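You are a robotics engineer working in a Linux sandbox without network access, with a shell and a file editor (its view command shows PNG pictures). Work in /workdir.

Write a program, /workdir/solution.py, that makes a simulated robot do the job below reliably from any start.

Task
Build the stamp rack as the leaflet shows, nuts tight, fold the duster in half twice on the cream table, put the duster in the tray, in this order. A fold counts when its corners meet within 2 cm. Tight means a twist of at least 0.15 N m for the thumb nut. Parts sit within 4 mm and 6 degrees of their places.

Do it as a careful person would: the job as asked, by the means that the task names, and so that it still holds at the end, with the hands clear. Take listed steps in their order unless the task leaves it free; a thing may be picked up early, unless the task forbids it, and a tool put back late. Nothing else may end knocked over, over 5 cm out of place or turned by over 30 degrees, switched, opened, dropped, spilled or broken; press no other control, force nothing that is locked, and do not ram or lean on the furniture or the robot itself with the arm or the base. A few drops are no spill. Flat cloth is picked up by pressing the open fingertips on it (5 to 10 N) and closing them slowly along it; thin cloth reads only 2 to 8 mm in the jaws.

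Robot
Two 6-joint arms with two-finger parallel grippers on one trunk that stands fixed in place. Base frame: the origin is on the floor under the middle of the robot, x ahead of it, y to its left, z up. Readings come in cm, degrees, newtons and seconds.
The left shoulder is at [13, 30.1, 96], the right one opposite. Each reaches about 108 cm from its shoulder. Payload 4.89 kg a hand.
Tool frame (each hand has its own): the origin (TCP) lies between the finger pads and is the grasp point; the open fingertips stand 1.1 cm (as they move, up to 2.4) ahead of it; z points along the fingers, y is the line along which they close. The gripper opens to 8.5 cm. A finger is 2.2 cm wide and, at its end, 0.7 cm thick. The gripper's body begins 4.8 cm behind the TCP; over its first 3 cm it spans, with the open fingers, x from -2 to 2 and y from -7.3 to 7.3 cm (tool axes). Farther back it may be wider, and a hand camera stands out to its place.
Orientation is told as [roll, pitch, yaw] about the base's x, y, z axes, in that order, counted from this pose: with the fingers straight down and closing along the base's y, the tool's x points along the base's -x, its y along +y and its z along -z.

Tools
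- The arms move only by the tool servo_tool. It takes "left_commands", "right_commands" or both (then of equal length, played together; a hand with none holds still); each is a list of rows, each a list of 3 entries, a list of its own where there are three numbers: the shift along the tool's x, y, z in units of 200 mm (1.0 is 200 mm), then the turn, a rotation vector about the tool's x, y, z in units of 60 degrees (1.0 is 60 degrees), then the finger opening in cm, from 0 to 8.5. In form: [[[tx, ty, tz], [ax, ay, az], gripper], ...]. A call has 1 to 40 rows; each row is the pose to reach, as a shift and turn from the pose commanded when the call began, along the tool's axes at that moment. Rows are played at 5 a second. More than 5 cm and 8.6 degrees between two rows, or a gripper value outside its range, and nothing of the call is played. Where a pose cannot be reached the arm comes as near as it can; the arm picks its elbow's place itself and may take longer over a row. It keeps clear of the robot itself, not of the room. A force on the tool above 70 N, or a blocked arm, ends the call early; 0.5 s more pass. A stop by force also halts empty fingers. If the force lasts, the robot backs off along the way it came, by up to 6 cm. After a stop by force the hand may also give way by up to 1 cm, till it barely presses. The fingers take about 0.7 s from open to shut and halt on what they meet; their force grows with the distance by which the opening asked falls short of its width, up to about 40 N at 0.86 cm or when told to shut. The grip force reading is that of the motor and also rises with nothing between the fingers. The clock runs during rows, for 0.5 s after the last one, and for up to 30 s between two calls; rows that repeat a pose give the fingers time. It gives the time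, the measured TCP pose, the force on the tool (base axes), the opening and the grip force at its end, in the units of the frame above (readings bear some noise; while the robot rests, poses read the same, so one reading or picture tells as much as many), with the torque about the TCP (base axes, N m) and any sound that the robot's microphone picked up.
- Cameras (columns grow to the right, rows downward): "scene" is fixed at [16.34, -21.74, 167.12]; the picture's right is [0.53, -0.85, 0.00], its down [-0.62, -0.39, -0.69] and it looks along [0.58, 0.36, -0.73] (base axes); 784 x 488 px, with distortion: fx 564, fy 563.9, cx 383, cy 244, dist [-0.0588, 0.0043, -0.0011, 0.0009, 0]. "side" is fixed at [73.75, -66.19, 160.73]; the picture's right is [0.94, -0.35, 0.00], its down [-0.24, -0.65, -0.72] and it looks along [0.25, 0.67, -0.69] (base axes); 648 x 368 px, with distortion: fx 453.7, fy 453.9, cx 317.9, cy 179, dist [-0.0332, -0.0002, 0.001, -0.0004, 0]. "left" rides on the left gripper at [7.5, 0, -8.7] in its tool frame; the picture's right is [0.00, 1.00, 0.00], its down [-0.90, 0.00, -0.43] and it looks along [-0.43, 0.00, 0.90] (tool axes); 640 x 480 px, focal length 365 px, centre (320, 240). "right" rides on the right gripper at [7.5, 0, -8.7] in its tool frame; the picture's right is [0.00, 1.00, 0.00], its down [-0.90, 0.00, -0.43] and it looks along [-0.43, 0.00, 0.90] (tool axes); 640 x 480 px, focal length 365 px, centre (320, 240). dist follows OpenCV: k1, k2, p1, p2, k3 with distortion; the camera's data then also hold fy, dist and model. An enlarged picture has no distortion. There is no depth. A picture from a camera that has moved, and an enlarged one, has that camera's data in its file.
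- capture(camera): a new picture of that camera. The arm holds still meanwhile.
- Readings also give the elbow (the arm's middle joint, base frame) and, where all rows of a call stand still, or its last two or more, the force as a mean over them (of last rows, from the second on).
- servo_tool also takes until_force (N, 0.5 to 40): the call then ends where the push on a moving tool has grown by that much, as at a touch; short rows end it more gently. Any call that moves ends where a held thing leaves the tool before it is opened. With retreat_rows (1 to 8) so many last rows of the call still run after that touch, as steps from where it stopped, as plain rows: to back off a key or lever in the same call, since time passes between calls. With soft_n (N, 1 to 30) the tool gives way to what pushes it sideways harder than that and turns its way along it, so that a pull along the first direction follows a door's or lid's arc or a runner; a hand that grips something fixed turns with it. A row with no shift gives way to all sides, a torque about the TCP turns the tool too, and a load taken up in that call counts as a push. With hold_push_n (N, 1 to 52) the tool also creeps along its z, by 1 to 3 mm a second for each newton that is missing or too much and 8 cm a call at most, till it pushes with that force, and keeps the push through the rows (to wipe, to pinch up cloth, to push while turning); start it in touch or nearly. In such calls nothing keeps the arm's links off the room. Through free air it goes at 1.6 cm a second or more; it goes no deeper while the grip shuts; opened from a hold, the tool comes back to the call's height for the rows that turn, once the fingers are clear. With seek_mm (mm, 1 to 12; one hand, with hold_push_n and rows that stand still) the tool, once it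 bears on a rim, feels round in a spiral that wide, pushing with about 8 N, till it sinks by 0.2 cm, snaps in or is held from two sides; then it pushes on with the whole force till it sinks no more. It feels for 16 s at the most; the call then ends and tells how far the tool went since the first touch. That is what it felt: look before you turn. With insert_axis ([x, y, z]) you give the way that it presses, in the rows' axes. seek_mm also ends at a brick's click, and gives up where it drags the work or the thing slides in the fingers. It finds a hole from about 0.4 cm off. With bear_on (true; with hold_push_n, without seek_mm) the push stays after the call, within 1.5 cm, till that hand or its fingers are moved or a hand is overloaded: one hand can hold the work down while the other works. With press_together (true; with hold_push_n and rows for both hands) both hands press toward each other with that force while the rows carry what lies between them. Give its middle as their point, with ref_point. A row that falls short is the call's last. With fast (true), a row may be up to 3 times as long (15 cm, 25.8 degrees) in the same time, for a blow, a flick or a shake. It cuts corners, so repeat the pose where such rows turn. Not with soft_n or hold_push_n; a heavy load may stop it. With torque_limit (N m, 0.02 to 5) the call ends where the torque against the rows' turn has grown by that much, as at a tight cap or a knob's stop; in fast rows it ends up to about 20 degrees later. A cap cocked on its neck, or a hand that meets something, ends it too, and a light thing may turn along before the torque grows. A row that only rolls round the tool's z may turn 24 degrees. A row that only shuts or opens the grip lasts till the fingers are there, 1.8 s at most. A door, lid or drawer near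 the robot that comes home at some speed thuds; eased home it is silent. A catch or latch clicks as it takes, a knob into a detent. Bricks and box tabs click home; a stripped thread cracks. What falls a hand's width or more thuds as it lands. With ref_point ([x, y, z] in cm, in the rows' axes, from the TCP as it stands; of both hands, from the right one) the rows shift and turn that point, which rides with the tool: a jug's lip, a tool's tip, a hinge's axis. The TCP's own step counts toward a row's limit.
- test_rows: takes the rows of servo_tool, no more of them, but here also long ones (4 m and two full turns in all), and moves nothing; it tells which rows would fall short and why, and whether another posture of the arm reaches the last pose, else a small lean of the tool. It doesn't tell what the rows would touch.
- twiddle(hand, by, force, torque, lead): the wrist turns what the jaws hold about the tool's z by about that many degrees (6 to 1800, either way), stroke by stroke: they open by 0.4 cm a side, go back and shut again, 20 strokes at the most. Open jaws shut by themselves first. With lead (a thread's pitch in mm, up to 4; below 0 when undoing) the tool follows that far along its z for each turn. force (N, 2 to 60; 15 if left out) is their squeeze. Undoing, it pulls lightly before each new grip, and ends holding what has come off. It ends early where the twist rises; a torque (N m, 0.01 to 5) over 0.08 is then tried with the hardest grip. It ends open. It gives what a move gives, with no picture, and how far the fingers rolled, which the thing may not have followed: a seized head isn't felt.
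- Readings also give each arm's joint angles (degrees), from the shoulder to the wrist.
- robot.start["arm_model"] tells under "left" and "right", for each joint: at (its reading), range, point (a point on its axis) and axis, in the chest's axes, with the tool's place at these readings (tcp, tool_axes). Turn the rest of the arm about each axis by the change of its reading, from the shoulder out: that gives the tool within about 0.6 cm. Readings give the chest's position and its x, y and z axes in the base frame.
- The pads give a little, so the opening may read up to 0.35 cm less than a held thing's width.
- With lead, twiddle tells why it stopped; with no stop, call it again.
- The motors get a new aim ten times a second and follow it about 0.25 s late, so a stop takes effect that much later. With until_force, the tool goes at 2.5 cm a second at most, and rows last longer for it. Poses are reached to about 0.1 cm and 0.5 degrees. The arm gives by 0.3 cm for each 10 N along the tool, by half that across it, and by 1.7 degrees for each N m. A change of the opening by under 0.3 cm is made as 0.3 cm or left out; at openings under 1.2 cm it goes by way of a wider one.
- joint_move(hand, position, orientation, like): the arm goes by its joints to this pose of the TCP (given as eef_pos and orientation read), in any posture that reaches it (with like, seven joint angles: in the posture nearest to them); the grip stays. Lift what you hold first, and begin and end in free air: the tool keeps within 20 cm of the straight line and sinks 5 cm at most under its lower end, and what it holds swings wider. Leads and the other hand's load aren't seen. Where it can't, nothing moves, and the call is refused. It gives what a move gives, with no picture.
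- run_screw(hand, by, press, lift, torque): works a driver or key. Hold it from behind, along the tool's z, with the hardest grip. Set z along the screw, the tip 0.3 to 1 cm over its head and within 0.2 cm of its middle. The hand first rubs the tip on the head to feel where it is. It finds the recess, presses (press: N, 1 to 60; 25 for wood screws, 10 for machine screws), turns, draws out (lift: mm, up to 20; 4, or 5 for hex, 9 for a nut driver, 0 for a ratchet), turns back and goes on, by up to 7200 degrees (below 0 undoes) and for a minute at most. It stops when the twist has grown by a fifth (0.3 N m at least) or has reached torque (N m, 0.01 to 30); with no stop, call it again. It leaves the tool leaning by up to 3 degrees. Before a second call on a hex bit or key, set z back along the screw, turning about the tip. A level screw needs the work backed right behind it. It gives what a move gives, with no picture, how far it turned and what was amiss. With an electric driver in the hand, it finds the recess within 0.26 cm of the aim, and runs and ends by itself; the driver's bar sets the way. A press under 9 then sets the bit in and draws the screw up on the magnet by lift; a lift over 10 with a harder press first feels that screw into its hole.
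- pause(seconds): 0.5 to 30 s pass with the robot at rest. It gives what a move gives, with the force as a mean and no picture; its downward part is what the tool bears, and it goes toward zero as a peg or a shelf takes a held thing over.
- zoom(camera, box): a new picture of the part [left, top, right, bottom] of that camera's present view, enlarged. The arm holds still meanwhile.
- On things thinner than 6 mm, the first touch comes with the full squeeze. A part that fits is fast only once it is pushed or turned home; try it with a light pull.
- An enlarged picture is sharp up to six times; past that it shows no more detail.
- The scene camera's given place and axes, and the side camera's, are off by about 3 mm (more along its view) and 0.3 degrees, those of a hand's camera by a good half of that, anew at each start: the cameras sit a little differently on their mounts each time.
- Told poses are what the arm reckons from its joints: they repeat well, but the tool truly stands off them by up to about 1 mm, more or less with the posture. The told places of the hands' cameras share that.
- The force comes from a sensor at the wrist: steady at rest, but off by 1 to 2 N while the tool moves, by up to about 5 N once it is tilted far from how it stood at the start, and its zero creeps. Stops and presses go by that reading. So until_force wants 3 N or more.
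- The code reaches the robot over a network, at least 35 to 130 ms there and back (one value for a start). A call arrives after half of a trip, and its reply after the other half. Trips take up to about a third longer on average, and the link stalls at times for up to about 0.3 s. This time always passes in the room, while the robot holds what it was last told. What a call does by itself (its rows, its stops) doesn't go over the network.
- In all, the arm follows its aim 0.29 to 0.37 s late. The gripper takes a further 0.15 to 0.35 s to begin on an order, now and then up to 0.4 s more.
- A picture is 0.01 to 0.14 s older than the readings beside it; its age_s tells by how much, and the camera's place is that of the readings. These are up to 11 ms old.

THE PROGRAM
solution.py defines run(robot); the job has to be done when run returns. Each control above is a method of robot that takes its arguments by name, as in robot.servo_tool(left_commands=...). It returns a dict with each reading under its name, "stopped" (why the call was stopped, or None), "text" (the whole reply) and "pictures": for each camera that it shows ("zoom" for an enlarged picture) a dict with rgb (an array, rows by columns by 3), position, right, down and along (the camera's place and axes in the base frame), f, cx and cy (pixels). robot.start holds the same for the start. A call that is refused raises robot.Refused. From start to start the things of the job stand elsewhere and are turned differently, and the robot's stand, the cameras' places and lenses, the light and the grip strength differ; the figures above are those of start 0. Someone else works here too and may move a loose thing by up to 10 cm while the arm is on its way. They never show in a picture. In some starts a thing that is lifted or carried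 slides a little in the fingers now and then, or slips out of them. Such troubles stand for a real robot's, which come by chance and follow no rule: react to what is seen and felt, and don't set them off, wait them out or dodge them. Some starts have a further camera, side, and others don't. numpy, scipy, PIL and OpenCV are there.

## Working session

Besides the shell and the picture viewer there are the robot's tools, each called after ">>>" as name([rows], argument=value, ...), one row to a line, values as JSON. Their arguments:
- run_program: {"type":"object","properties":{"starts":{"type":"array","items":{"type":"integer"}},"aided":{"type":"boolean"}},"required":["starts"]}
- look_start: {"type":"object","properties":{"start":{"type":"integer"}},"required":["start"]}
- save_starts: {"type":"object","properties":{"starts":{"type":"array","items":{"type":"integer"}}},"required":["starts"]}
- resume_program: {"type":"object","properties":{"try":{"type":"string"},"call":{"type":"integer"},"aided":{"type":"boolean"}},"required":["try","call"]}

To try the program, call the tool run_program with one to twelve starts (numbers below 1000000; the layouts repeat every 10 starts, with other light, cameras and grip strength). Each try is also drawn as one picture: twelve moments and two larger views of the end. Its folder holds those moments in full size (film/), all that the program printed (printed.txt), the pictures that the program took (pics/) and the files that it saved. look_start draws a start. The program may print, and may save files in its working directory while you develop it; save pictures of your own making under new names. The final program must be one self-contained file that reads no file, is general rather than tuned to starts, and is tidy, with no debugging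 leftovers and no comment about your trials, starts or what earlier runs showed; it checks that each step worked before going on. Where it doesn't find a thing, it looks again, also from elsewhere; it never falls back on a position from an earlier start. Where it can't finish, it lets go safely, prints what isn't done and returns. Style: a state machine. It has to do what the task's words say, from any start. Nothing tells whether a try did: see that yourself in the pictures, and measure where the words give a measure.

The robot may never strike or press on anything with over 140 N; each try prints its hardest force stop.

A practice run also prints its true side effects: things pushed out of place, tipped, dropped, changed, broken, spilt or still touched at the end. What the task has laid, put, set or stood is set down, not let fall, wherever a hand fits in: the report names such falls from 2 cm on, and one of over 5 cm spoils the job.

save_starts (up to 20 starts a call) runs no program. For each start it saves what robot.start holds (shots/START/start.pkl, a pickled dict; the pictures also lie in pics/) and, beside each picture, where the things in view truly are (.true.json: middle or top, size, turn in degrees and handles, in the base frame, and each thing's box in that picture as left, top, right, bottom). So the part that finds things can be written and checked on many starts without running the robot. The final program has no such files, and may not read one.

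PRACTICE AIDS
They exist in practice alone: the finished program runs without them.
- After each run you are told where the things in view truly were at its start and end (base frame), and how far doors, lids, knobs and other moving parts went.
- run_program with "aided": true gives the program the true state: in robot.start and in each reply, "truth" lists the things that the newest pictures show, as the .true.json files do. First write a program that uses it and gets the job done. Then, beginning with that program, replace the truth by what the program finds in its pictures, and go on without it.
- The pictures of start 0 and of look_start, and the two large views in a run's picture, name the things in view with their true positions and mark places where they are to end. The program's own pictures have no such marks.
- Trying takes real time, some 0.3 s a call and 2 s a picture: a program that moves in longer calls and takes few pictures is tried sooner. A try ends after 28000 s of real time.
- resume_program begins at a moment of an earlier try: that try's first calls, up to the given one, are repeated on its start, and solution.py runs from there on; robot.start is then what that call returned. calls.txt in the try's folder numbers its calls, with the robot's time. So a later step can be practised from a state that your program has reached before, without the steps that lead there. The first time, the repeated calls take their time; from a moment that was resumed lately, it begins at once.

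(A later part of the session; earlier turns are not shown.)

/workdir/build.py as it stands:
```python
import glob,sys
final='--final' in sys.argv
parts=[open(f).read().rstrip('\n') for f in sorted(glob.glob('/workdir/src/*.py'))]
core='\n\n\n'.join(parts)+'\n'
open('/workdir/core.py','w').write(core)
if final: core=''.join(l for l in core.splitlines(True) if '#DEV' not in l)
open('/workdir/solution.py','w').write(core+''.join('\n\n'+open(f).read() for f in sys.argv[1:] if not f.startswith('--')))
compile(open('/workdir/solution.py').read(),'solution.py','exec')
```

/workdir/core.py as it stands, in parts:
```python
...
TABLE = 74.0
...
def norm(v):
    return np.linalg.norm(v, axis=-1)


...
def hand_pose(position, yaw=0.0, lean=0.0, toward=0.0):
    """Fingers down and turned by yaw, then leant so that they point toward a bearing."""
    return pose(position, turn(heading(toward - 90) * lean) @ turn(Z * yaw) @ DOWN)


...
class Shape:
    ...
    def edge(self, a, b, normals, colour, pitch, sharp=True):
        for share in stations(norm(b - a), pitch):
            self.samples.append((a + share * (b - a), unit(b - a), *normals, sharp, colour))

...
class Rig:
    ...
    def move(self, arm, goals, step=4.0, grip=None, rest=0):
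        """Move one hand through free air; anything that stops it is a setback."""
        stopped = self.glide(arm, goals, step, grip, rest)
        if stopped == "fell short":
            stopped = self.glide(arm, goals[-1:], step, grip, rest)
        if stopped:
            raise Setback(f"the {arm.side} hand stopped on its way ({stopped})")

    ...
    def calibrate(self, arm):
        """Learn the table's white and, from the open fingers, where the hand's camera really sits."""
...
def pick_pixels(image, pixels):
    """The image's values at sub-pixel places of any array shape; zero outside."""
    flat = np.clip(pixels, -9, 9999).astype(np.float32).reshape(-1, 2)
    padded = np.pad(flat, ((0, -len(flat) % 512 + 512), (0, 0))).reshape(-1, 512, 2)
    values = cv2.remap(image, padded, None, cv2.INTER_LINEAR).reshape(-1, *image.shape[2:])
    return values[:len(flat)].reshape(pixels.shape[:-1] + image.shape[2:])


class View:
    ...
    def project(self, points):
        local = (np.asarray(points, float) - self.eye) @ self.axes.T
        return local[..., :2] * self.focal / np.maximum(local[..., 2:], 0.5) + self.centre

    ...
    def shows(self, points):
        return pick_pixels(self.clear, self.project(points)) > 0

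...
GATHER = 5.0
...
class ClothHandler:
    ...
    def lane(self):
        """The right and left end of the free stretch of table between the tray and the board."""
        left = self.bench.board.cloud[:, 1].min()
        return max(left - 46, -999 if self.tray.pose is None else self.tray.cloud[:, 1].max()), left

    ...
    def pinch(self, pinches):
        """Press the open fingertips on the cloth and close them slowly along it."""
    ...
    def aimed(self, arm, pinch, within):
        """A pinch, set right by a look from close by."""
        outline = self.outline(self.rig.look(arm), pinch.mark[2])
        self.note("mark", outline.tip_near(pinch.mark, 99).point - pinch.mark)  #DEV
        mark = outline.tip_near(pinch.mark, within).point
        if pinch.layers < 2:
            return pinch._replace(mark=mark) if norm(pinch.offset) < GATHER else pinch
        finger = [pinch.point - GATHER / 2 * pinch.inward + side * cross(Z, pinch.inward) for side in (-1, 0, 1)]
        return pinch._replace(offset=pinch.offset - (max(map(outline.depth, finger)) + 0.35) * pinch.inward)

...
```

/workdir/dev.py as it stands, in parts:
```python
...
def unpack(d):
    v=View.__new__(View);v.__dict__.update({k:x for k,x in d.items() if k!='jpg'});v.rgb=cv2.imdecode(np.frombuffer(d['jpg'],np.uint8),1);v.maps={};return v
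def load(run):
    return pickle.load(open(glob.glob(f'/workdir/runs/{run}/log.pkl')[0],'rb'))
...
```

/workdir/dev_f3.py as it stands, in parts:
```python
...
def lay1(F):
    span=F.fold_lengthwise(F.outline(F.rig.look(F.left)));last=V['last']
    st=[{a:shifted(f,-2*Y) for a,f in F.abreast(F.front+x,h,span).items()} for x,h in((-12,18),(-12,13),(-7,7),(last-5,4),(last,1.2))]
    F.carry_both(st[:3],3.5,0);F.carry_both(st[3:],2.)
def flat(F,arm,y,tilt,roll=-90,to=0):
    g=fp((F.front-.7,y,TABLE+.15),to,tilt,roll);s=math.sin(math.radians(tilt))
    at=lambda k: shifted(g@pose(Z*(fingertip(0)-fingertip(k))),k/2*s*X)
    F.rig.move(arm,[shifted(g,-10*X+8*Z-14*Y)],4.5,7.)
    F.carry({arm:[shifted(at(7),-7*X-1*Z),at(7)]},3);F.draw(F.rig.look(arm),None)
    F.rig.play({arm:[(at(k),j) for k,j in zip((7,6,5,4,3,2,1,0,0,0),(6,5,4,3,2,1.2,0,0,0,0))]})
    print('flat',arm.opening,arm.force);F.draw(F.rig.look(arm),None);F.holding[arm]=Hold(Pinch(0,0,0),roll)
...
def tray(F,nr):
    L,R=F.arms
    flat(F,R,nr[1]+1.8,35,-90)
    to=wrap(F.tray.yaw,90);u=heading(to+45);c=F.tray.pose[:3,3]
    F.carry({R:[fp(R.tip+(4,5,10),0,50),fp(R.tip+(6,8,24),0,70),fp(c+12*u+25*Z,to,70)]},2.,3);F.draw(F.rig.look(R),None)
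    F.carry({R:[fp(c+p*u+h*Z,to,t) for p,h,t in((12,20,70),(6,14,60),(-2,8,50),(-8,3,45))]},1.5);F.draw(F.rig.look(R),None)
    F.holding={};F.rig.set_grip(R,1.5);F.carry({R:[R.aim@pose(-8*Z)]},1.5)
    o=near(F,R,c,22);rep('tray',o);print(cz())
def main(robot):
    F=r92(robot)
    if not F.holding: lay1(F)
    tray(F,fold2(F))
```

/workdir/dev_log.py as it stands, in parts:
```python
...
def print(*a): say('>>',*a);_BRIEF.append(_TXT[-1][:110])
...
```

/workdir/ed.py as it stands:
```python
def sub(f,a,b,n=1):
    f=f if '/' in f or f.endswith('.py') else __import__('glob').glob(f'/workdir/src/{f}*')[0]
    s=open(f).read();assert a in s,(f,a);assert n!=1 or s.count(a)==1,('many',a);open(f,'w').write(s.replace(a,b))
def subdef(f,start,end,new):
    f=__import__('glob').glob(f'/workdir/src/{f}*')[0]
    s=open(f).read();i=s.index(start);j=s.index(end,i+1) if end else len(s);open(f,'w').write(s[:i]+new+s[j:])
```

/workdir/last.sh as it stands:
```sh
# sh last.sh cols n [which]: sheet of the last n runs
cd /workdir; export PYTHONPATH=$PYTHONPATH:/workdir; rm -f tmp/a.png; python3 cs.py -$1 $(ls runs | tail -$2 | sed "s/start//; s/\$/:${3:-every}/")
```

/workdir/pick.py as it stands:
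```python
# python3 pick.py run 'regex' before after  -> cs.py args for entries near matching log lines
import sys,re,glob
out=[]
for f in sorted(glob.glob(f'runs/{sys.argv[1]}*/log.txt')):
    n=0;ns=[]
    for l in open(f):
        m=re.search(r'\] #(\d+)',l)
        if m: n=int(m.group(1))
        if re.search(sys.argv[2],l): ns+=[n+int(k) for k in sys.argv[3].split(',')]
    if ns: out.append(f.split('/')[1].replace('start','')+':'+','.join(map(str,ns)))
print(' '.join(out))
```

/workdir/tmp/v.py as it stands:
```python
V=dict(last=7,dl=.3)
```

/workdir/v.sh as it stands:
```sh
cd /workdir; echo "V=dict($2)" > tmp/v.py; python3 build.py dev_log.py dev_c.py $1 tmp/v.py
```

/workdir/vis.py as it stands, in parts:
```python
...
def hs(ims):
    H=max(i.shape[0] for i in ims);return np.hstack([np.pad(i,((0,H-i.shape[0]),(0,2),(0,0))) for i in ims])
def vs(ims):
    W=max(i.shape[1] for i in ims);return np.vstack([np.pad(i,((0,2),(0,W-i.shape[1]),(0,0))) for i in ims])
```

```bash
cd /workdir; export PYTHONPATH=$PYTHONPATH:/workdir
python3 - <<'E'
from ed import *
sub('80',"return pinch._replace(mark=mark) if norm(pinch.offset) < GATHER else pinch","return pinch._replace(mark=mark)")
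sub('dev_f3.py',"    if not F.holding: lay1(F)","    if not F.holding:\n        for a in F.arms: F.rig.calibrate(a)\n        lay1(F)")
sub('dev_f3.py',"    flat(F,R,nr[1]+1.8,35,-90)","    F.rig.move(L,[hand_pose((F.front,F.lane[1]+8,TABLE+24))],4.9);flat(F,R,nr[1]+1.8,35,-90)")
E
sh v.sh dev_f3.py "last=7.4,dl=.3"
```

```text
(no output)
```

>>> resume_program(try="030_start92", call=72, aided=true)

```text
start 92: the program ran to its end; ended at 245 s after 52 calls; force stops 0; side effects: none; picture: runs/037_start92/film.png
truly, at the start (base frame, cm): stamp rack base middle [94.9, 41.6, 75.1], turned -91.0 degrees; small ink pad middle [89.6, 62.4, 74.8], turned -101.0 degrees; rack post middle [81.5, 64.0, 80.0], turned -90.0 degrees; rack post middle [81.5, 46.0, 80.0], turned -90.0 degrees; slotted bar middle [67.5, 55.0, 76.9], turned -90.0 degrees; round stamp middle [80.5, 55.0, 78.5], turned -90.0 degrees; round stamp middle [86.8, 53.0, 75.4], turned -180.0 degrees; round stamp middle [80.5, 59.6, 78.5], turned -90.0 degrees; thumb nut middle [71.3, 68.7, 75.2], turned 179.0 degrees; thumb nut middle [88.4, 72.0, 74.7], turned -73.0 degrees; stamp knob middle [76.8, 43.4, 76.7], turned 3.0 degrees; stamp knob middle [74.0, 55.0, 76.7], turned 90.0 degrees; stamp knob middle [60.2, 53.9, 75.1], turned 81.0 degrees; duster middle [86.0, 9.7, 76.0], its own corners [[78.9, 2.6, 74.1], [79.4, 14.1, 76.5], [92.1, 12.5, 74.1], [92.6, 1.4, 74.2]], 29% lying open; cream table top [98.5, 24.0, 74.0], turned -90.0 degrees; duster tray top [77.7, -13.9, 74.4], turned -51.0 degrees
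truly, at the end (base frame, cm): stamp rack base middle [94.9, 41.6, 75.1], turned -91.0 degrees; small ink pad middle [89.6, 62.4, 74.8], turned -101.0 degrees; rack post middle [81.5, 64.0, 80.0], turned -90.0 degrees; rack post middle [81.5, 46.0, 80.0], turned -90.0 degrees; slotted bar middle [67.5, 55.0, 76.9], turned -90.0 degrees; round stamp middle [80.5, 55.0, 78.5], turned -90.0 degrees; round stamp middle [86.8, 53.0, 75.4], turned -180.0 degrees; round stamp middle [80.5, 59.6, 78.5], turned -90.0 degrees; thumb nut middle [71.3, 68.7, 75.2], turned 179.0 degrees; thumb nut middle [88.4, 72.0, 74.7], turned -73.0 degrees; stamp knob middle [76.8, 43.4, 76.7], turned 3.0 degrees; stamp knob middle [74.0, 55.0, 76.7], turned 90.0 degrees; stamp knob middle [60.2, 53.9, 75.1], turned 81.0 degrees; duster middle [74.9, -16.6, 75.1], its own corners [[74.8, -26.2, 74.9], [73.9, -26.8, 74.6], [74.1, -26.7, 74.5], [74.6, -26.1, 75.1]], 26% lying open; cream table top [98.5, 24.0, 74.0], turned -90.0 degrees; duster tray top [77.8, -13.8, 74.4], turned -52.0 degrees
[23 183s] >> [[57.2, 38.2, 74.2], [56.3, 2.8, 73.2], [57.4, 3.1, 73.2], [57.3, 38.3, 74.0]]
[23 183s] >> [57.46 38.26 74.2 ] [56.54  3.1  74.2 ]
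[27 193s] >> flat 0.26 [ 1.6 -2.1  3.3]
[38 213s] >> fold2 214 18.1x12.7 [0.2 1.1 1.1 1.1 1.2 1.3]
[38 213s] >> [[56.6, 2.4, 74.0], [56.0, 2.0, 73.1], [57.1, 2.3, 73.0], [56.4, 2.3, 74.1]]
[43 226s] >> flat 0.45 [ 2.  -1.6  7.9]
[52 245s] >> tray 222 18.1x13.2 [0.2 0.3 0.9 1.  1.1 1.1]
[52 245s] >> [[74.8, -26.2, 74.9], [73.9, -26.8, 74.6], [74.1, -26.7, 74.5], [74.6, -26.1, 75.1]]
[52 245s] >> END real 297 pics 20
```

```bash
cd /workdir; sh last.sh 5 1; grep "pinched\|>>" runs/037*/log.txt | cut -c1-150
```

```text
[13 160s] pinched left 0.26 [ 0.1 -2.2  9.8] [75.59 36.   76.55] 0 right 0.26 [-1.8 -1.4  8.8] [75.46  4.79 76.62] 0
[21 179s] >> yaw -89.91
[23 183s] >> strip 411 35.9x12.2 [ 0.2  1.1 35.1 35.2 35.4 35.5]
[23 183s] >> [[57.2, 38.2, 74.2], [56.3, 2.8, 73.2], [57.4, 3.1, 73.2], [57.3, 38.3, 74.0]]
[23 183s] >> [57.46 38.26 74.2 ] [56.54  3.1  74.2 ]
[27 193s] >> flat 0.26 [ 1.6 -2.1  3.3]
[38 213s] >> fold2 214 18.1x12.7 [0.2 1.1 1.1 1.1 1.2 1.3]
[38 213s] >> [[56.6, 2.4, 74.0], [56.0, 2.0, 73.1], [57.1, 2.3, 73.0], [56.4, 2.3, 74.1]]
[43 226s] >> flat 0.45 [ 2.  -1.6  7.9]
[52 245s] >> tray 222 18.1x13.2 [0.2 0.3 0.9 1.  1.1 1.1]
[52 245s] >> [[74.8, -26.2, 74.9], [73.9, -26.8, 74.6], [74.1, -26.7, 74.5], [74.6, -26.1, 75.1]]
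[52 245s] >> END real 297 pics 20
```

View /workdir/tmp/a.png

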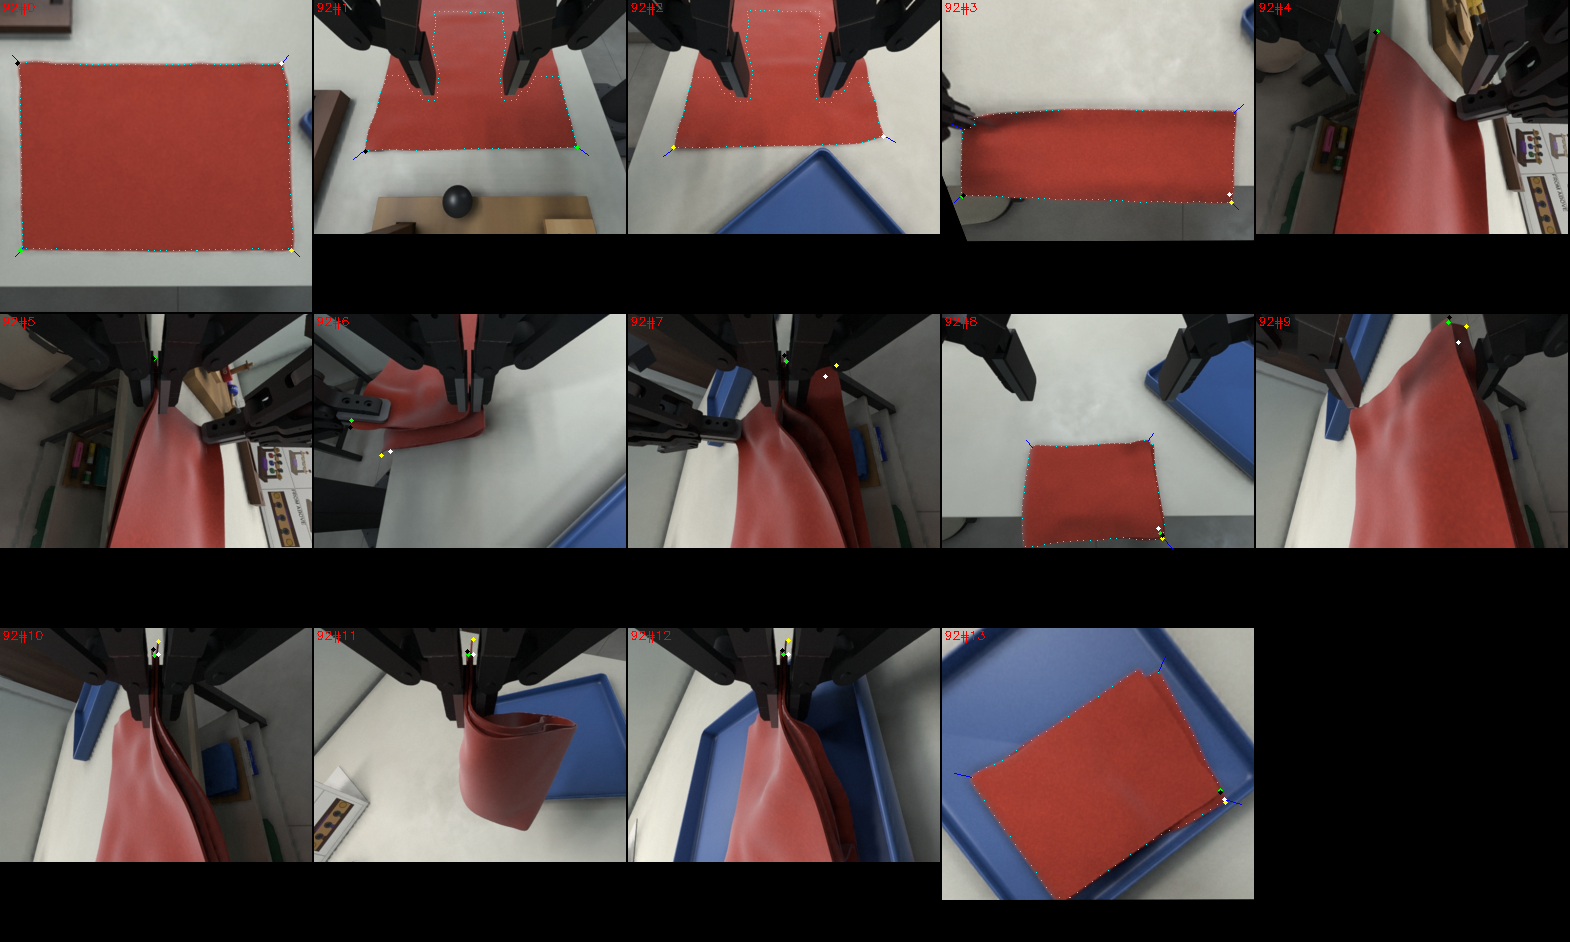

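```bash
cd /workdir; export PYTHONPATH=$PYTHONPATH:/workdir
cat >> src/75_outline.py <<'E'


def table_edge(view, guess):
    """How far ahead of the robot the table's top begins; the guess is a point near that edge."""
    xs, ys = np.meshgrid(guess[0] + np.arange(-11, 11, 0.05), guess[1] + np.arange(-25, 25, 0.5), indexing="ij")
    points = np.stack([xs, ys, np.full(xs.shape, TABLE)], -1)
    brightness = np.log(pick_pixels(view.image, view.project(points)).min(-1) + 0.1)
    steps = np.median(gaussian_filter1d(brightness, 3, axis=0, order=1) * view.shows(points - X), axis=1)
    return xs[steps.argmax(), 0]
E
python3 build.py
cat > tmp/m2.py <<'E'
from dev import *
ims=[]
for f in sorted(glob.glob('runs/030_*/log.pkl')+glob.glob('runs/029_*/log.pkl')+glob.glob('runs/028_*/log.pkl')):
    e=next(e for e in pickle.load(open(f,'rb')) if e['label']=='cloth');v=unpack(e['views'][0]);T=[t for t in e['truth'] if t['name']=='cream table']
    x=table_edge(v,v.tool[:3,3]-15*X);print(f[14:16],round(x,2),end=' | ');ims.append(cv2.resize(v.rgb[::-1,::-1,::-1],(256,192)))
cv2.imwrite('tmp/a.png',vs([hs(ims[i:i+6]) for i in range(0,18,6)]))
E
python3 tmp/m2.py
```

```text
Traceback (most recent call last):
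  File "/workdir/tmp/m2.py", line 4, in <module>
    e=next(e for e in pickle.load(open(f,'rb')) if e['label']=='cloth');v=unpack(e['views'][0]);T=[t for t in e['truth'] if t['name']=='cream table']
                                                                                                                            ~^^^^^^^^
TypeError: string indices must be integers, not 'str'
```

View /workdir/tmp/a.png

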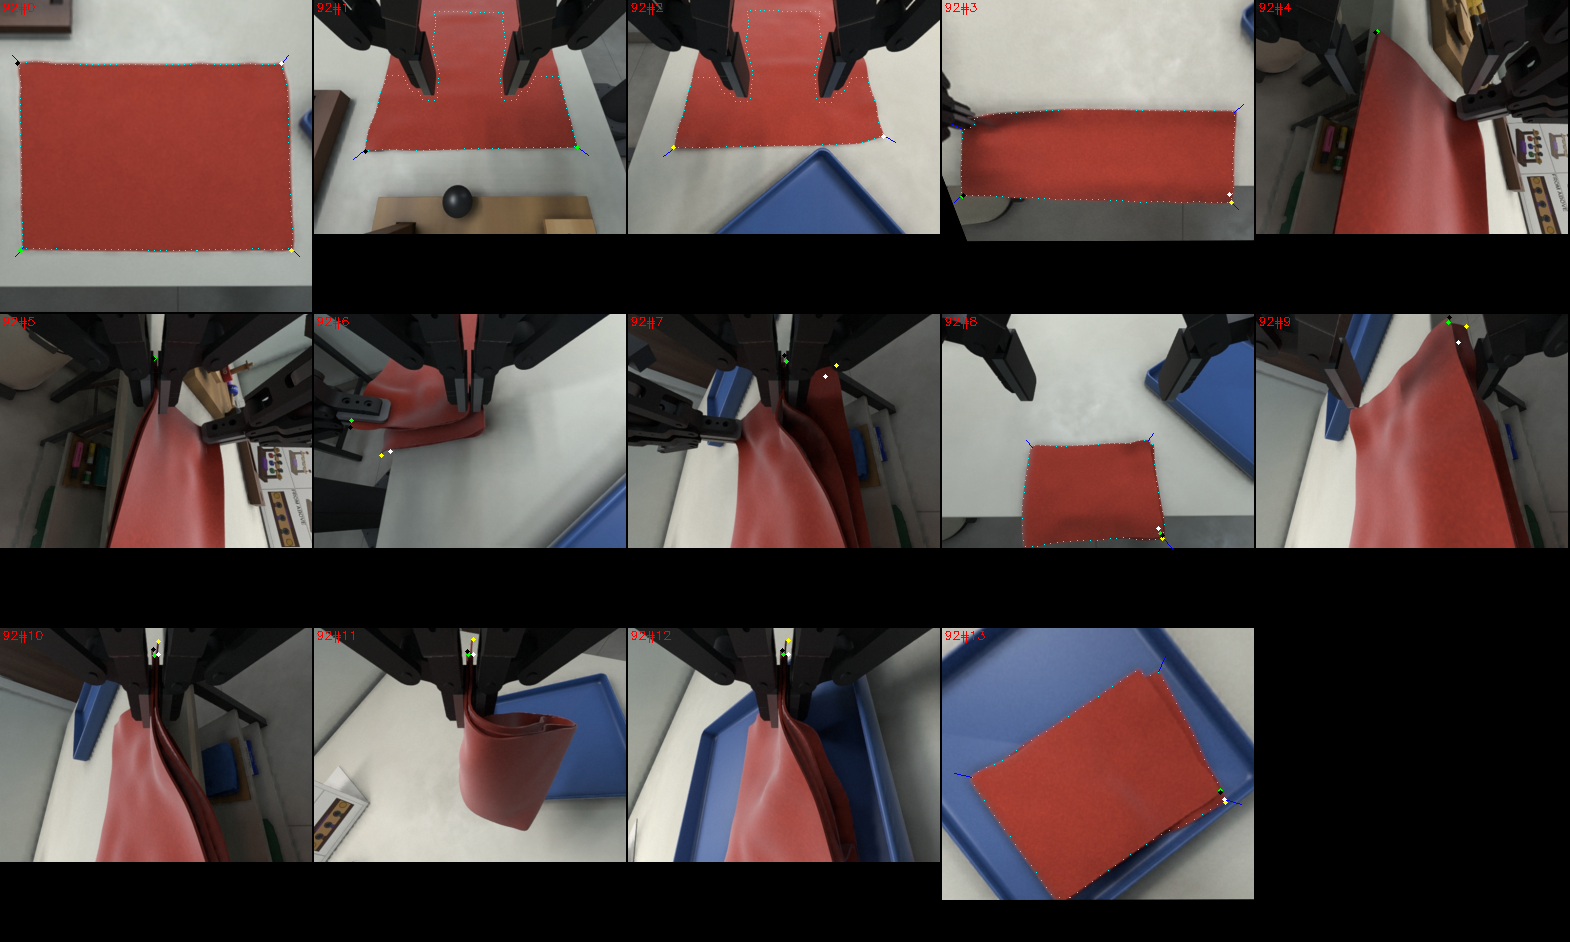

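```bash
cd /workdir; export PYTHONPATH=$PYTHONPATH:/workdir; rm tmp/a.png; sed -i "s/;T=\[t for.*//; s/(256,192)/(200,150)/" tmp/m2.py; python3 tmp/m2.py
```

```text
70 60.97 | 71 72.48 | 72 61.09 | 73 66.44 | 74 66.28 | 75 68.49 | 76 69.31 | 77 70.33 | 78 69.45 | 79 63.15 | 80 64.13 | 81 72.1 | 82 70.04 | 83 66.01 | 84 67.04 | 85 48.55 | 86 70.05 | 87 70.44 | 88 69.02 | 89 61.62 | 90 62.34 | 91 72.11 | 92 67.6 | 93 67.57 | 94 66.2 | 95 68.41 | 96 69.34 | 97 62.68 | 98 69.73 | 99 61.38 | 
```

View /workdir/tmp/a.png

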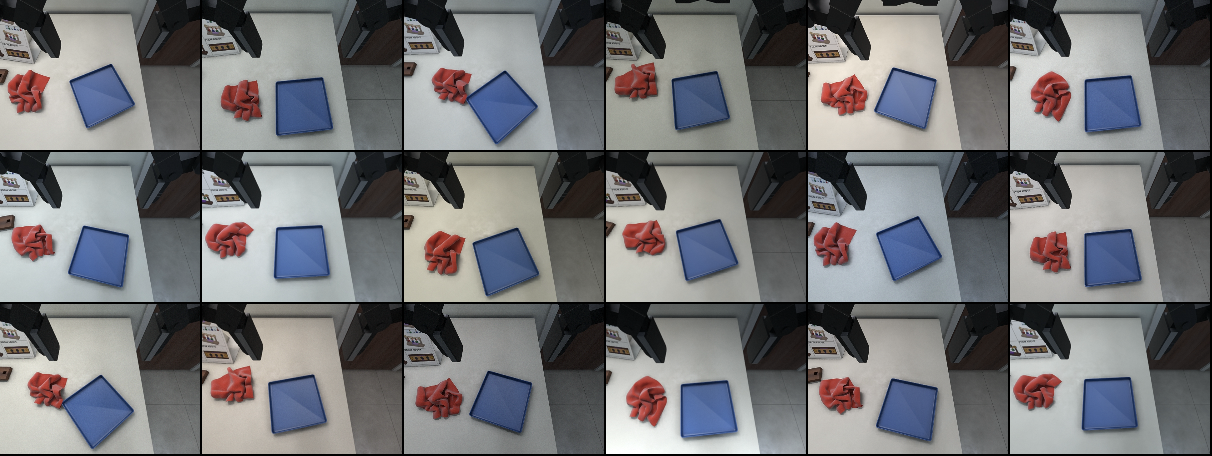

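```bash
cd /workdir; export PYTHONPATH=$PYTHONPATH:/workdir
cat > tmp/m2.py <<'E'
from dev import *
for f in sorted(glob.glob('runs/030_*/log.pkl')+glob.glob('runs/029_*/log.pkl')+glob.glob('runs/028_*/log.pkl')):
    E=[e for e in pickle.load(open(f,'rb')) if e['label']=='cloth' and e['outline'] is not None and e['views'][0]['eye'][2]>120][1:3]
    print(f[14:16],*[round(table_edge(v,v.tool[:3,3]-11*X),2) for e in E for v in [unpack(e['views'][0])]],end=' | ')
E
python3 tmp/m2.py; echo; grep -h "STATE" runs/030*/log.txt | cut -c1-60; grep -h "hangs\|>>" runs/030_start9[1349]/log.txt | cut -c1-110; grep -n "TRAY" src/15*
```

```text
70 58.58 58.56 | 71 63.42 63.43 | 72 58.55 58.49 | 73 63.47 63.45 | 74 63.29 63.32 | 75 58.55 58.53 | 76 58.44 58.45 | 77 58.39 58.38 | 78 58.4 58.41 | 79 58.43 58.42 | 80 58.44 58.42 | 81 63.45 63.59 | 82 58.43 58.51 | 83 | 84 63.66 | 85 58.51 58.48 | 86 58.51 58.5 | 87 58.48 58.62 | 88 | 89 58.67 58.39 | 90 58.39 58.47 | 91 63.53 63.54 | 92 58.68 58.68 | 93 63.23 63.41 | 94 63.57 63.95 | 95 58.31 58.35 | 96 58.43 58.46 | 97 58.24 58.33 | 98 58.13 58.21 | 99 58.5 58.49 | 
[18 25s] STATE [74.50007418264421, 59.80856060821976, 74.0] 
[23 40s] STATE [79.55253406302909, 55.08483719632748, 74.0] 
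[13 10s] STATE [74.69428555407548, 54.919197438767114, 74.0]
[28 52s] STATE [79.45426552928159, 50.00522454856725, 74.0] 
[23 39s] STATE [79.81309705737867, 50.105367191943195, 74.0]
[23 36s] STATE [74.47636925208175, 50.053936968479015, 74.0]
[18 22s] STATE [74.50523908756982, 54.9435626443785, 74.0] [
[18 22s] STATE [74.39557343698718, 59.9434315006421, 74.0] [
[18 25s] STATE [74.37056457057051, 64.95822512859509, 74.0] 
[23 37s] STATE [74.44272472952771, 54.92826545152276, 74.0] 
[71 120s] hangs ['fingers missed t', 20.9, 37.7]
[80 146s] >> the doubled duster does not show its two free corners
[85 157s] >> view2 587 35.5x24.7 [16.3 18.9 24.6 30.5 35.2 42.2]
[85 157s] >> the hand cannot get at the duster there
[87 159s] >> view0 587 35.5x24.8 [16.3 18.9 24.6 30.5 35.2 42.2]
[87 159s] >> the hand cannot get at the duster there
[89 161s] >> view1 587 35.5x24.7 [16.3 18.9 24.6 30.5 35.2 42.2]
[105 210s] >> view2 698 35.4x21.8 [12.7 19.1 31.7 34.9 35.7 39. ]
[105 210s] >> the hand cannot get at the duster there
[107 212s] >> view0 698 35.4x21.8 [12.7 19.1 31.7 34.9 35.7 39. ]
[107 212s] >> the hand cannot get at the duster there
[109 214s] >> view1 697 35.4x21.8 [12.7 19.1 31.7 34.9 35.7 39. ]
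[125 257s] >> view2 685 34.9x20.8 [15.3 15.6 31.5 34.8 35.8 37.3]
[141 295s] >> view0 735 35.5x21.7 [17.7 20.3 32.4 35.4 38.6 39. ]
[157 334s] >> view1 748 35.6x21.8 [18.6 19.9 33.2 34.  38.5 39. ]
[255 515s] >> LIMIT
[255 515s] >> END real 1303 pics 80
[62 107s] hangs [17.8, 34.6]
[71 136s] >> the doubled duster does not show its two free corners
[76 147s] >> view1 366 37.7x16.8 [12.6 15.2 18.6 20.7 32.4 39.2]
[156 290s] hangs [34.8, 31.4, 31.9, 34.1, 34.9]
[181 356s] >> view2 710 36.9x21.3 [18.3 20.1 33.  35.5 37.1 41.2]
[197 397s] >> fold1 428 36.2x12.4 [ 1.1  1.6 34.3 35.2 35.5 36.4]
[203 411s] >> end 2 2.20 1.05
[209 421s] >> the hand stopped on its way (out of reach)
[211 425s] >> view0 219 18.1x12.8 [1.  1.5 1.6 1.7 2.  2.1]
[245 482s] >> LIMIT
[245 482s] >> END real 1316 pics 75
[57 98s] hangs [29.0, 36.4]
[82 164s] >> view2 847 35.7x24.9 [23.9 24.3 34.3 35.6 41.9 43. ]
[98 207s] >> fold1 423 36.1x12.5 [ 1.   1.2 34.9 35.2 35.5 35.9]
[104 220s] >> end 2 0.00 1.01
[110 231s] >> the hand stopped on its way (out of reach)
[112 234s] >> view0 216 19.0x12.5 [1.1 1.5 2.1 3.7 4.  4.1]
[160 330s] hangs [20.1, 27.2, 36.1]
[185 395s] >> view1 820 36.1x24.3 [22.8 23.2 33.9 35.6 39.9 43.3]
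[201 438s] >> fold1 418 36.1x12.2 [ 0.7  3.3 33.3 33.6 35.1 35.5]
[207 450s] >> end 2 0.00 0.35
[213 460s] >> the hand stopped on its way (out of reach)
[215 464s] >> view2 213 17.7x12.7 [1.3 2.1 3.1 3.4 3.4 3.6]
[241 517s] >> LIMIT
[241 517s] >> END real 1303 pics 68
[57 99s] hangs [18.1, 34.6]
[66 127s] >> the doubled duster does not show its two free corners
[71 152s] >> view2 342 37.6x13.6 [ 2.9 11.1 25.1 27.2 28.9 30.9]
[119 236s] hangs [32.2, 30.7, 36.8]
[163 329s] hangs [27.0, 35.1]
[207 422s] hangs [34.7, 36.5]
[224 466s] >> LIMIT
[224 466s] >> END real 1302 pics 69
104:TRAY_SIDE, TRAY_RIM, TRAY_FLOOR = 22.4, 2.0, 0.4
139:    shape, wall = Shape(), rectangle(0.6, TRAY_SIDE, (TRAY_SIDE / 2 - 0.3, 0))
141:        shape.block(outline, 0, TRAY_RIM)
142:    return shape.walls(rectangle(TRAY_SIDE, TRAY_SIDE), 0, TRAY_RIM, "blue", 1.0)
```

```bash
cd /workdir; export PYTHONPATH=$PYTHONPATH:/workdir; rm tmp/a.png; python3 cs.py -8 $(python3 pick.py 030_start '>> view. [5-8]' 0); grep -h "last\|>> view. [5-8]" runs/030*/log.txt | awk '{printf "%s %s %s|", $3,$4,$5} /view/{print ""}' | cut -c1-90 | tr '\n' ' '
```

```text
last 20.50 2.80|>> view1 594| last 23.50 1.20|>> view2 653| last 20.50 1.20|>> view0 854| last 17.00 1.20|last 20.50 1.20|>> view2 587| >> view0 587| >> view1 587| last 25.00 1.20|>> view2 698| >> view0 698| >> view1 697| last 25.00 1.20|>> view2 685| last 20.50 1.20|>> view0 735| last 20.50 1.20|>> view1 748| last 22.00 2.80|last 25.00 1.20|>> view2 838| last 17.00 1.20|last 22.00 2.80|last 22.00 2.80|last 22.50 1.20|>> view2 710| last 17.00 1.20|last 20.50 2.80|last 20.50 1.20|>> view2 847| last 17.00 1.20|last 20.50 2.80|last 20.50 1.20|>> view1 820| last 17.00 1.20|last 21.50 2.80|last 21.50 1.20|>> view0 686| last 21.50 1.20|>> view1 843| last 17.00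 1.20|last 22.00 1.20|last 22.50 1.20|>> view1 840| last 17.00 1.20|last 20.50 2.80|last 20.50 1.20|>> view2 736| last 17.00 1.20|last 22.00 2.80|last 24.50 1.20|>> view1 839| last 17.00 1.20|last 21.50 2.80|last 21.50 2.80|last 21.50 2.80|last 21.50 2.80| 
```

View /workdir/tmp/a.png

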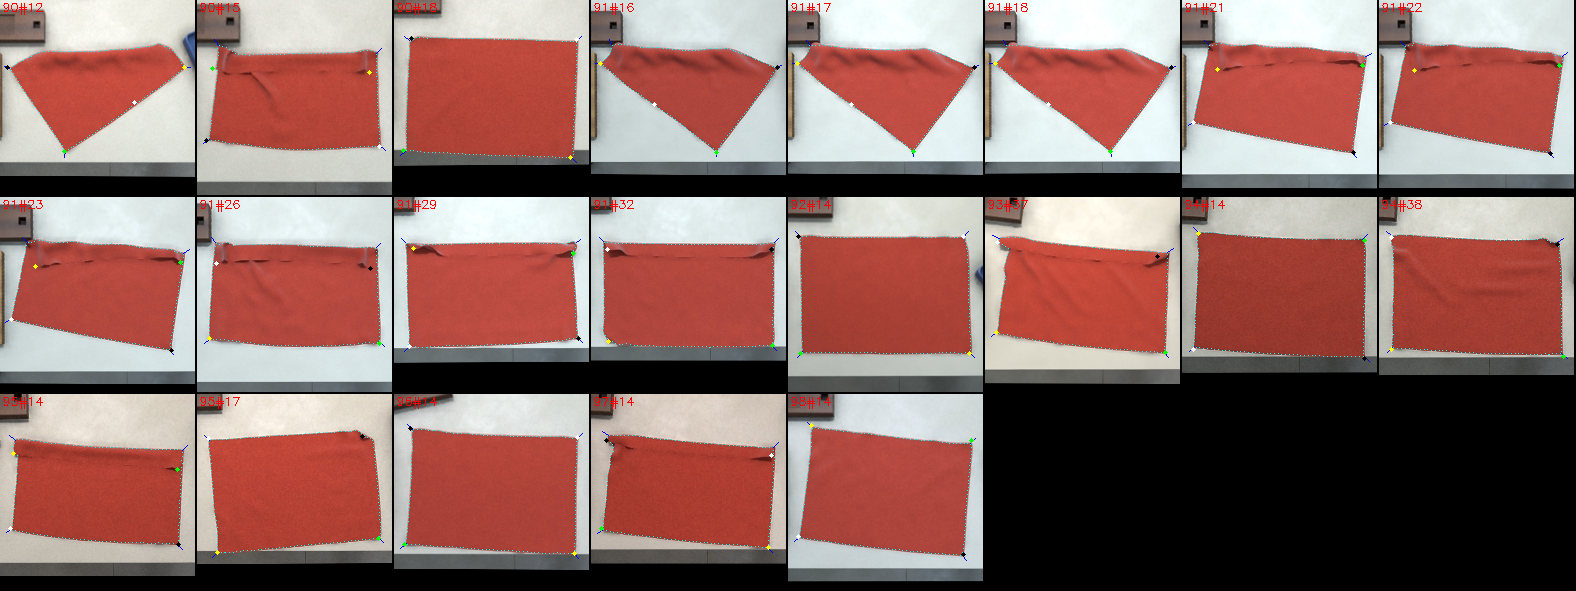

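```bash
cd /workdir; cat src/60_handling.py; cat tmp/fake.py tmp/fake_main.py
```

```text
# ---------------------------------------------------------------- taking and carrying

# Where the hand goes to look over the table, from above the middle of the board.
NEAR_LOOKOUTS = ((-9, 11, 0), (6, 11, 0), (6, -13, 0), (-9, -13, 0))
FAR_LOOKOUTS = ((-6, -32, 0), (16, -32, 0), (22, -12, -2), (20, 10, -2))


class Handler:
    """Finds, takes, carries and puts down the kit's parts with one hand."""

    def __init__(self, rig, arm):
        self.rig, self.arm = rig, arm
        self.bench = Bench()
        self.planner = Planner(self.bench, arm)
        self.load = self.grasp = self.hold = self.hold_bias = self.taken_from = None

    @property
    def load_pose(self):
        return self.arm.pose @ self.hold

    @property
    def slipping(self):
        """How the load may slide in the fingers: shifts along the tool's axes and turns about them."""
        return (0.2, 0.1, 1.0), (0, 10 if self.load.shape.radius > 2.5 else 1, 0)

    def travel(self, goal, opening=None):
        """Go to a pose over whatever is in the way."""
        arm, goal = self.arm, self.arm.drawn_in(goal)
        opening = arm.grip if opening is None else opening
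        poses, start = [], arm.aim
        for corner in self.planner.route(goal, max(opening, arm.opening), self.load, self.hold):
            if not np.allclose(corner, start, atol=0.02):
                poses += arm.line([corner], 3.0 if self.load else 4.5, start) + [corner]
                start = corner
        track = [(arm.drawn_in(frame), opening if k else arm.grip) for k, frame in enumerate(poses)]
        try:
            self.rig.follow({arm: track or [(goal, opening)]})
        finally:
            self.check_hold()
        if not self.load and abs(arm.opening - opening) > 0.35:
            self.rig.set_grip(arm, opening)

    def check_hold(self):
        if self.load and self.arm.opening < self.grasp.width - 0.45:
            part, self.load = self.load, None
            part.pose = None
            raise Slipped(f"the {part.name} slipped out of the fingers")

    def rise(self, by):
        self.rig.move(self.arm, [self.arm.drawn_in(shifted(self.arm.aim, Z * by))], step=1.5)

    def survey(self, attempt=0):
        """Look over the work area, from other places at each attempt, and find the loose parts."""
        bench, views = self.bench, []
        if bench.board.pose is None:
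            self.travel(hand_pose((68, self.arm.shoulder[1] + (14, 0, 28)[attempt % 3], TABLE + 30)), WIDE)
            views.append(self.rig.look(self.arm))
            if not bench.search(bench.board, views):
                raise Setback("the kit's board is not in sight")
        middle = at_height(bench.board.middle, TABLE + 25) + (5 * heading(130 * attempt) if attempt else 0)
        bench.thorough = attempt > 1
        for lookouts in (NEAR_LOOKOUTS, FAR_LOOKOUTS):
            for offset in lookouts:
                self.travel(hand_pose(middle + offset), WIDE)
                views.append(self.rig.look(self.arm))
            bench.update(views)
            if len(bench.known()) == len(bench.parts):
                break
        self.show("survey", views)  #DEV

    def inspect(self, part, afresh=False):
        """Find how exactly a part lies, from two near viewpoints."""
        middle, views = part.middle, []
        axis = part.pose[:3, 2]
        across = unit(at_height(axis, 0)) if part.kind == "nut" and abs(axis[2]) < 0.5 else Y
        for side in (1, -1):
            eye = at_height(middle, TABLE + 20) + 8 * side * across
            eye[0] = min(eye[0], middle[0] + 6) - 0.5 * part.shape.radius
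            self.travel(hand_pose(eye), WIDE)
            views.append(self.rig.look_at(self.arm, [middle], part.shape.radius + 2.5))
        if afresh:
            part.pose = None
        if not self.bench.search(part, views, middle):
            part.pose = None
            raise Setback(f"the {part.name} is no longer where it was")
        if part.round and abs(part.pose[2, 2]) < 0.99:
            across = unit(cross(Z, part.pose[:3, 2]))
            part.pose[:3, :2] = np.c_[cross(across, part.pose[:3, 2]), across]
        self.show("inspect", views, part)  #DEV

    def find_label(self, part):
        """Turn an upright stamp's frame so that its lettering faces the frame's front."""
        angles = np.arange(360)
        outward = np.array([heading(angle) for angle in angles])
        ink, best = np.zeros(len(angles)), np.zeros(len(angles))
        for yaw in (0, 115, -115):
            self.travel(hand_pose(at_height(part.middle, TABLE + 17) - 6 * heading(yaw), yaw), WIDE)
            view = self.rig.look_at(self.arm, part.cloud)
            self.confirm(part, view)
            band = part.pose[:3, 3] + 1.62 * outward[:, None] + np.arange(0.35, 1.6, 0.028)[:, None] * Z
            facing = (unit(view.eye - band[:, 20]) * outward).sum(1) * view.shows(band[:, 20])
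            facing[hidden_by(self.bench.known(part), band[:, 20], view.eye)] = 0
            better = facing > np.maximum(best, 0.17)
            ink[better], best[better] = lettering(view, band)[better], facing[better]
            lettered = ink > 0.12
            if lettered.sum() > 20:
                mean = bearing(outward[lettered].sum(0))
                spread = wrap(angles[lettered] - mean)
                spread = spread[np.abs(spread) < 55]
                middle = mean + (spread.min(initial=0) + spread.max(initial=0)) / 2
                part.pose = level(part.pose[:3, 3], middle + 180)
                if (best[np.abs(wrap(angles - middle)) < 50] > 0).all():
                    break
        self.show("label", [view], part, "".join("#" if i > 0.12 else "." if b else " " for i, b in zip(ink[::4], best[::4])))  #DEV

    def confirm(self, part, view):
        """Refine a part's pose from one view; it is a setback if the part is not there."""
        fit = self.bench.refine(part, part.pose, [view], (0.7,) + FINE)
        self.note("confirm", part, f"{fit.score:.2f}/{fit.seen}", fit.pose[:3, 3] - part.pose[:3, 3])  #DEV
        if fit.score < 0.33 or norm(apply(fit.pose, part.shape.middle) - part.middle) > 0.9:
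            self.show("gone", [view], part)  #DEV
            part.pose = None
            raise Setback(f"the {part.name} is no longer where it was")
        part.pose = fit.pose

    def seize(self, plan):
        """Look at a part once more from close by, and grip it."""
        arm, part, grasp = self.arm, plan.part, plan.grasp
        self.note("take", part, f"yaw {grasp.yaw} slant {grasp.slant} w {grasp.width} op {plan.opening:.1f} cost {plan.cost:.0f}", plan.target[:3, 3])  #DEV
        self.travel(part.pose @ grasp.frame @ pose(-Z * (7.5 if part.kind == "post" else 5.0)), plan.opening)
        view = self.rig.look_at(arm, part.cloud)
        self.confirm(part, view)
        self.show("hover", [view], part)  #DEV
        goal = part.pose @ grasp.frame
        near = arm.drawn_in(goal @ pose(-Z * (5.8 if part.kind == "post" else 2.5)))
        self.rig.move(arm, [near], step=1.5, rest=1)
        self.rig.settle(arm, near, tolerance=0.08, tries=2)
        self.rig.glide(arm, [shifted(arm.aim, goal[:3, 3] - near[:3, 3])], step=0.5, until_force=7)
        if norm(arm.position - goal[:3, 3]) > 0.3:
            raise Setback(f"the fingers met something on their way to the {part.name}")
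        self.rig.set_grip(arm, 0)
        self.note("grip", part, arm.opening, arm.position - goal[:3, 3], arm.force)  #DEV
        if abs(arm.opening - grasp.width) > 0.35:
            self.rig.set_grip(arm, plan.opening)
            raise Setback(f"the fingers did not get the {part.name} squarely")
        error = apply(inverse(arm.pose), goal[:3, 3]) * (1, 0, 1)
        self.load, self.grasp, self.hold = part, grasp, shifted(inverse(grasp.held), error)
        self.taken_from = part.pose
        self.learn_hold()

    def take(self, plan):
        self.seize(plan)
        self.rise(3.0)
        self.check_hold()

    def fit_hold(self, view, shifts, turns, spans=(0.8,) + FINE, swung=0.0):
        """The load's pose in the tool frame, fitted to a view with shifts and turns along the tool's axes."""
        axes, pads = view.tool[:3, :3].T, Z * (fingertip(self.grasp.width) - 0.7)
        ways = freedom(axes * np.array(shifts)[:, None], axes * np.array(turns)[:, None])
        guess = view.tool @ pose(pads, turn(Y * swung)) @ pose(-pads) @ self.hold
        fit = fit_shape(self.load.shape, guess, [view], ways, spans, self.bench.known(self.load),
                        apply(inverse(self.hold), pads))
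        return fit._replace(pose=inverse(view.tool) @ fit.pose)

    def look_at_load(self):
        return self.rig.look_at(self.arm, apply(self.load_pose, self.load.shape.hull))

    def learn_hold(self):
        """Measure how the load sits in the fingers while it still rests where it was."""
        view, canted = self.look_at_load(), self.grasp.cant != 0
        fit = self.fit_hold(view, (0.3, 0.3, 0.5 * canted), (0, 3 * canted, 0), FINE[2 * self.load.round:])
        self.note("hold", self.load, f"{fit.score:.2f}/{fit.seen}", fit.pose[:3, 3] - self.hold[:3, 3])  #DEV
        if fit.score > 0.3:
            self.hold = fit.pose
        self.load.pose = self.load_pose; self.show("taken", [view], self.load)  #DEV
        fit = self.fit_hold(view, *self.slipping, FINE)
        self.hold_bias = inverse(fit.pose) @ self.hold if self.moved_in_hand(fit.pose) < 0.5 else np.eye(4)

    def moved_in_hand(self, hold):
        hull = self.load.shape.hull
        return norm(apply(hold, hull) - apply(self.hold, hull)).max()

    def watch_hold(self):
        """Measure whether the load has slid in the fingers; it is a setback if it has swung far."""
        view = self.look_at_load()
        fit = self.fit_hold(view, *self.slipping)
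        if fit.score < 0.45 or self.moved_in_hand(fit.pose) > 0.6:
            view = self.rig.look_at(self.arm, [self.arm.position], 2 * self.load.shape.radius)
            angles = np.arange(-6, 7) * self.slipping[1][1]
            fit = max((self.fit_hold(view, *self.slipping, COARSE, angle) for angle in angles),
                      key=lambda fit: fit.score - 0.01 * self.moved_in_hand(fit.pose))
        hold = fit.pose @ self.hold_bias
        self.note("watch", self.load, f"{fit.score:.2f}/{fit.seen}", hold[:3, 3] - self.hold[:3, 3], turn_vector(hold[:3, :3] @ self.hold[:3, :3].T))  #DEV
        if fit.score > 0.25 and self.moved_in_hand(hold) > (0.35 if self.load.kind == "post" else 0.15):
            self.hold = hold
        self.load.pose = self.load_pose; self.show("held", [view], self.load)  #DEV
        swung = norm(turn_vector((self.grasp.held @ self.hold)[:3, :3]))
        if fit.score <= 0.25 or swung > (4 if self.load.kind == "nut" else 10):
            raise Setback(f"the {self.load.name} has swung in the fingers")

    def hand_for(self, frame):
        """The tool pose that brings the load to a pose."""
        return frame @ inverse(self.hold)

    def lower(self, by, force, step=0.15):
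        """Go straight down until something pushes back. Returns whether it did."""
        stopped = self.rig.glide(self.arm, [shifted(self.arm.aim, -Z * by)], step=step, until_force=force)
        self.check_hold()
        return bool(stopped)

    def release(self, gap=0.7, back=4.5):
        """Let go of the load and draw the hand back from it."""
        arm, part = self.arm, self.load
        part.pose, self.load = self.load_pose, None
        self.rig.set_grip(arm, min(self.grasp.width + 2 * gap, WIDE))
        away = unit(Z - arm.aim[:3, 2]) * back
        self.rig.move(arm, [arm.drawn_in(shifted(arm.aim, share * away)) for share in (0.4, 1)], step=1.5)

    def put_down(self, target):
        """Carry the load to a pose on the table and set it down there."""
        self.travel(shifted(self.hand_for(target), 2.5 * Z))
        self.lower(3.2, 4, step=0.25)
        self.release(back=7.0 if self.load.kind == "post" else 4.5)

    def put_aside(self):
        """Set the load down at some free place, as nearly the way up that it was found as the hand allows."""
        part = self.load
        part.pose = self.load_pose
        righting = swing(part.pose[:3, :3] @ self.taken_from[2, :3], Z)
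        rotations = [turn(righting * share) @ part.pose[:3, :3] for share in (1, 0.75, 0.5, 0)]
        target = self.planner.setting_aside(part, self.hold, self.grasp.width, rotations)
        self.put_down(self.taken_from if target is None else target)
        part.pose = None

    def restage(self, plan):
        """Move a part into the open, standing it up on the way."""
        self.take(plan)
        self.put_down(plan.target)
        self.inspect(plan.part, afresh=True)

    def fetch(self, parts, target):
        """Take one of the parts with a grip that can bring it to the target pose."""
        parts = [part for part in parts if part.pose is not None]
        if not parts:
            raise Setback("the next part is not in sight")
        plans = [(self.planner.mounting(part, target), part) for part in parts]
        part = min(plans, key=lambda entry: entry[0].cost if entry[0] else 999 + entry[1].tilt)[1]
        if part.round or part.tilt > 2:
            self.inspect(part)
        for _ in range(5):
            if part.kind == "stamp" and part.tilt < 3:
                self.find_label(part)
            plan, direct = self.planner.next_move(part, target)
            if plan and plan.part is not part:
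                self.inspect(plan.part)
                plan, direct = self.planner.next_move(part, target)
            if plan is None:
                break
            if direct:
                self.take(plan)
                return plan
            self.restage(plan)
        raise Setback(f"the hand cannot get at the {part.name}")

    def note(self, *a): pass  #DEV
    def show(self, *a): pass  #DEV
# kinematic fake robot: checks rows and flow with canned pictures
import sys;sys.path.insert(0,'/workdir')
import solution as S, numpy as np, pickle
from dev import *
class Rb:
    class Refused(Exception): pass
    start=ST0
    def __init__(s): s.p={'left':LEFT.pose,'right':RIGHT.pose};s.g={'left':8.5,'right':8.5}
    def servo_tool(s,**k):
        r=dict(ST0,stopped=None,text='')
        for side in s.p:
            p0=last=s.p[side]
            for t,a,g in k.get(side+'_commands',[]):
                p=p0@pose(np.array(t)*20,turn(np.array(a)*60));assert norm(p[:3,3]-last[:3,3])<=(15 if k.get('fast') else 5) and norm(turn_vector(last[:3,:3].T@p[:3,:3]))<8.6 and 0<=g<=8.5
                if not (LEFT if side=='left' else RIGHT).reaches(p,-.3): print('unreach',side,p[:3,3])
                last=p;s.g[side]=g
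            s.p[side]=last;r[side+'_eef_pos']=last[:3,3];r[side+'_orientation']=Rotation.from_matrix(last[:3,:3]@DOWN).as_euler('xyz',degrees=True);r[side+'_opening']=max(s.g[side],.3)
        return r

F=S.resumed(Rb(),(74.29,59.7),(90.52,47.73),0,(81.85,-10.04),-65.7);rig=F.rig;S.SPY=S.Spy(rig.robot);S.TD=lambda:None;S.ClothHandler.snap=lambda *a:0
def use(r,n):
    v=unpack(load(r if '_' in r else r+'_start50')[n]['views'][0]);v.__class__=S.View;rig.look=lambda *a:v;return F.outline(v)
exec(open('tmp/fake_main.py').read())
S.print=lambda *a:0
S.ClothHandler.probe=lambda *a:0
F.variant=(1.3,2.2);F.SLANT=90
o=use('013',1);t=F.easiest_tip(o);F.pick_up(t);L,R=F.arms
lp=S.lowest_point;v=rig.look();print(lp([v],'red',np.array([70,20,100.])))
S.lowest_point=lambda *a:next(iter(F.holding)).tip+(2,-3,-39)
F.dangle(L);F.catch(R);F.hand_over(L,R);F.dangle(R);F.catch(L);F.hand_over(R,L);F.dangle(L);F.catch(R)
F.lay_by_diagonal();F.let_go()
F.PINCH=lambda t,*a:S.corner_pinch(t,3.);o=use("028_start72",16);F.spread(o)
o=use('028_start72',16);F.fold_lengthwise(o)
o=use('022',4);F.fold_across(o)
o=use('024',3);F.put_in_tray(o)
print([t for t in S._TXT if 'last' in t])
```

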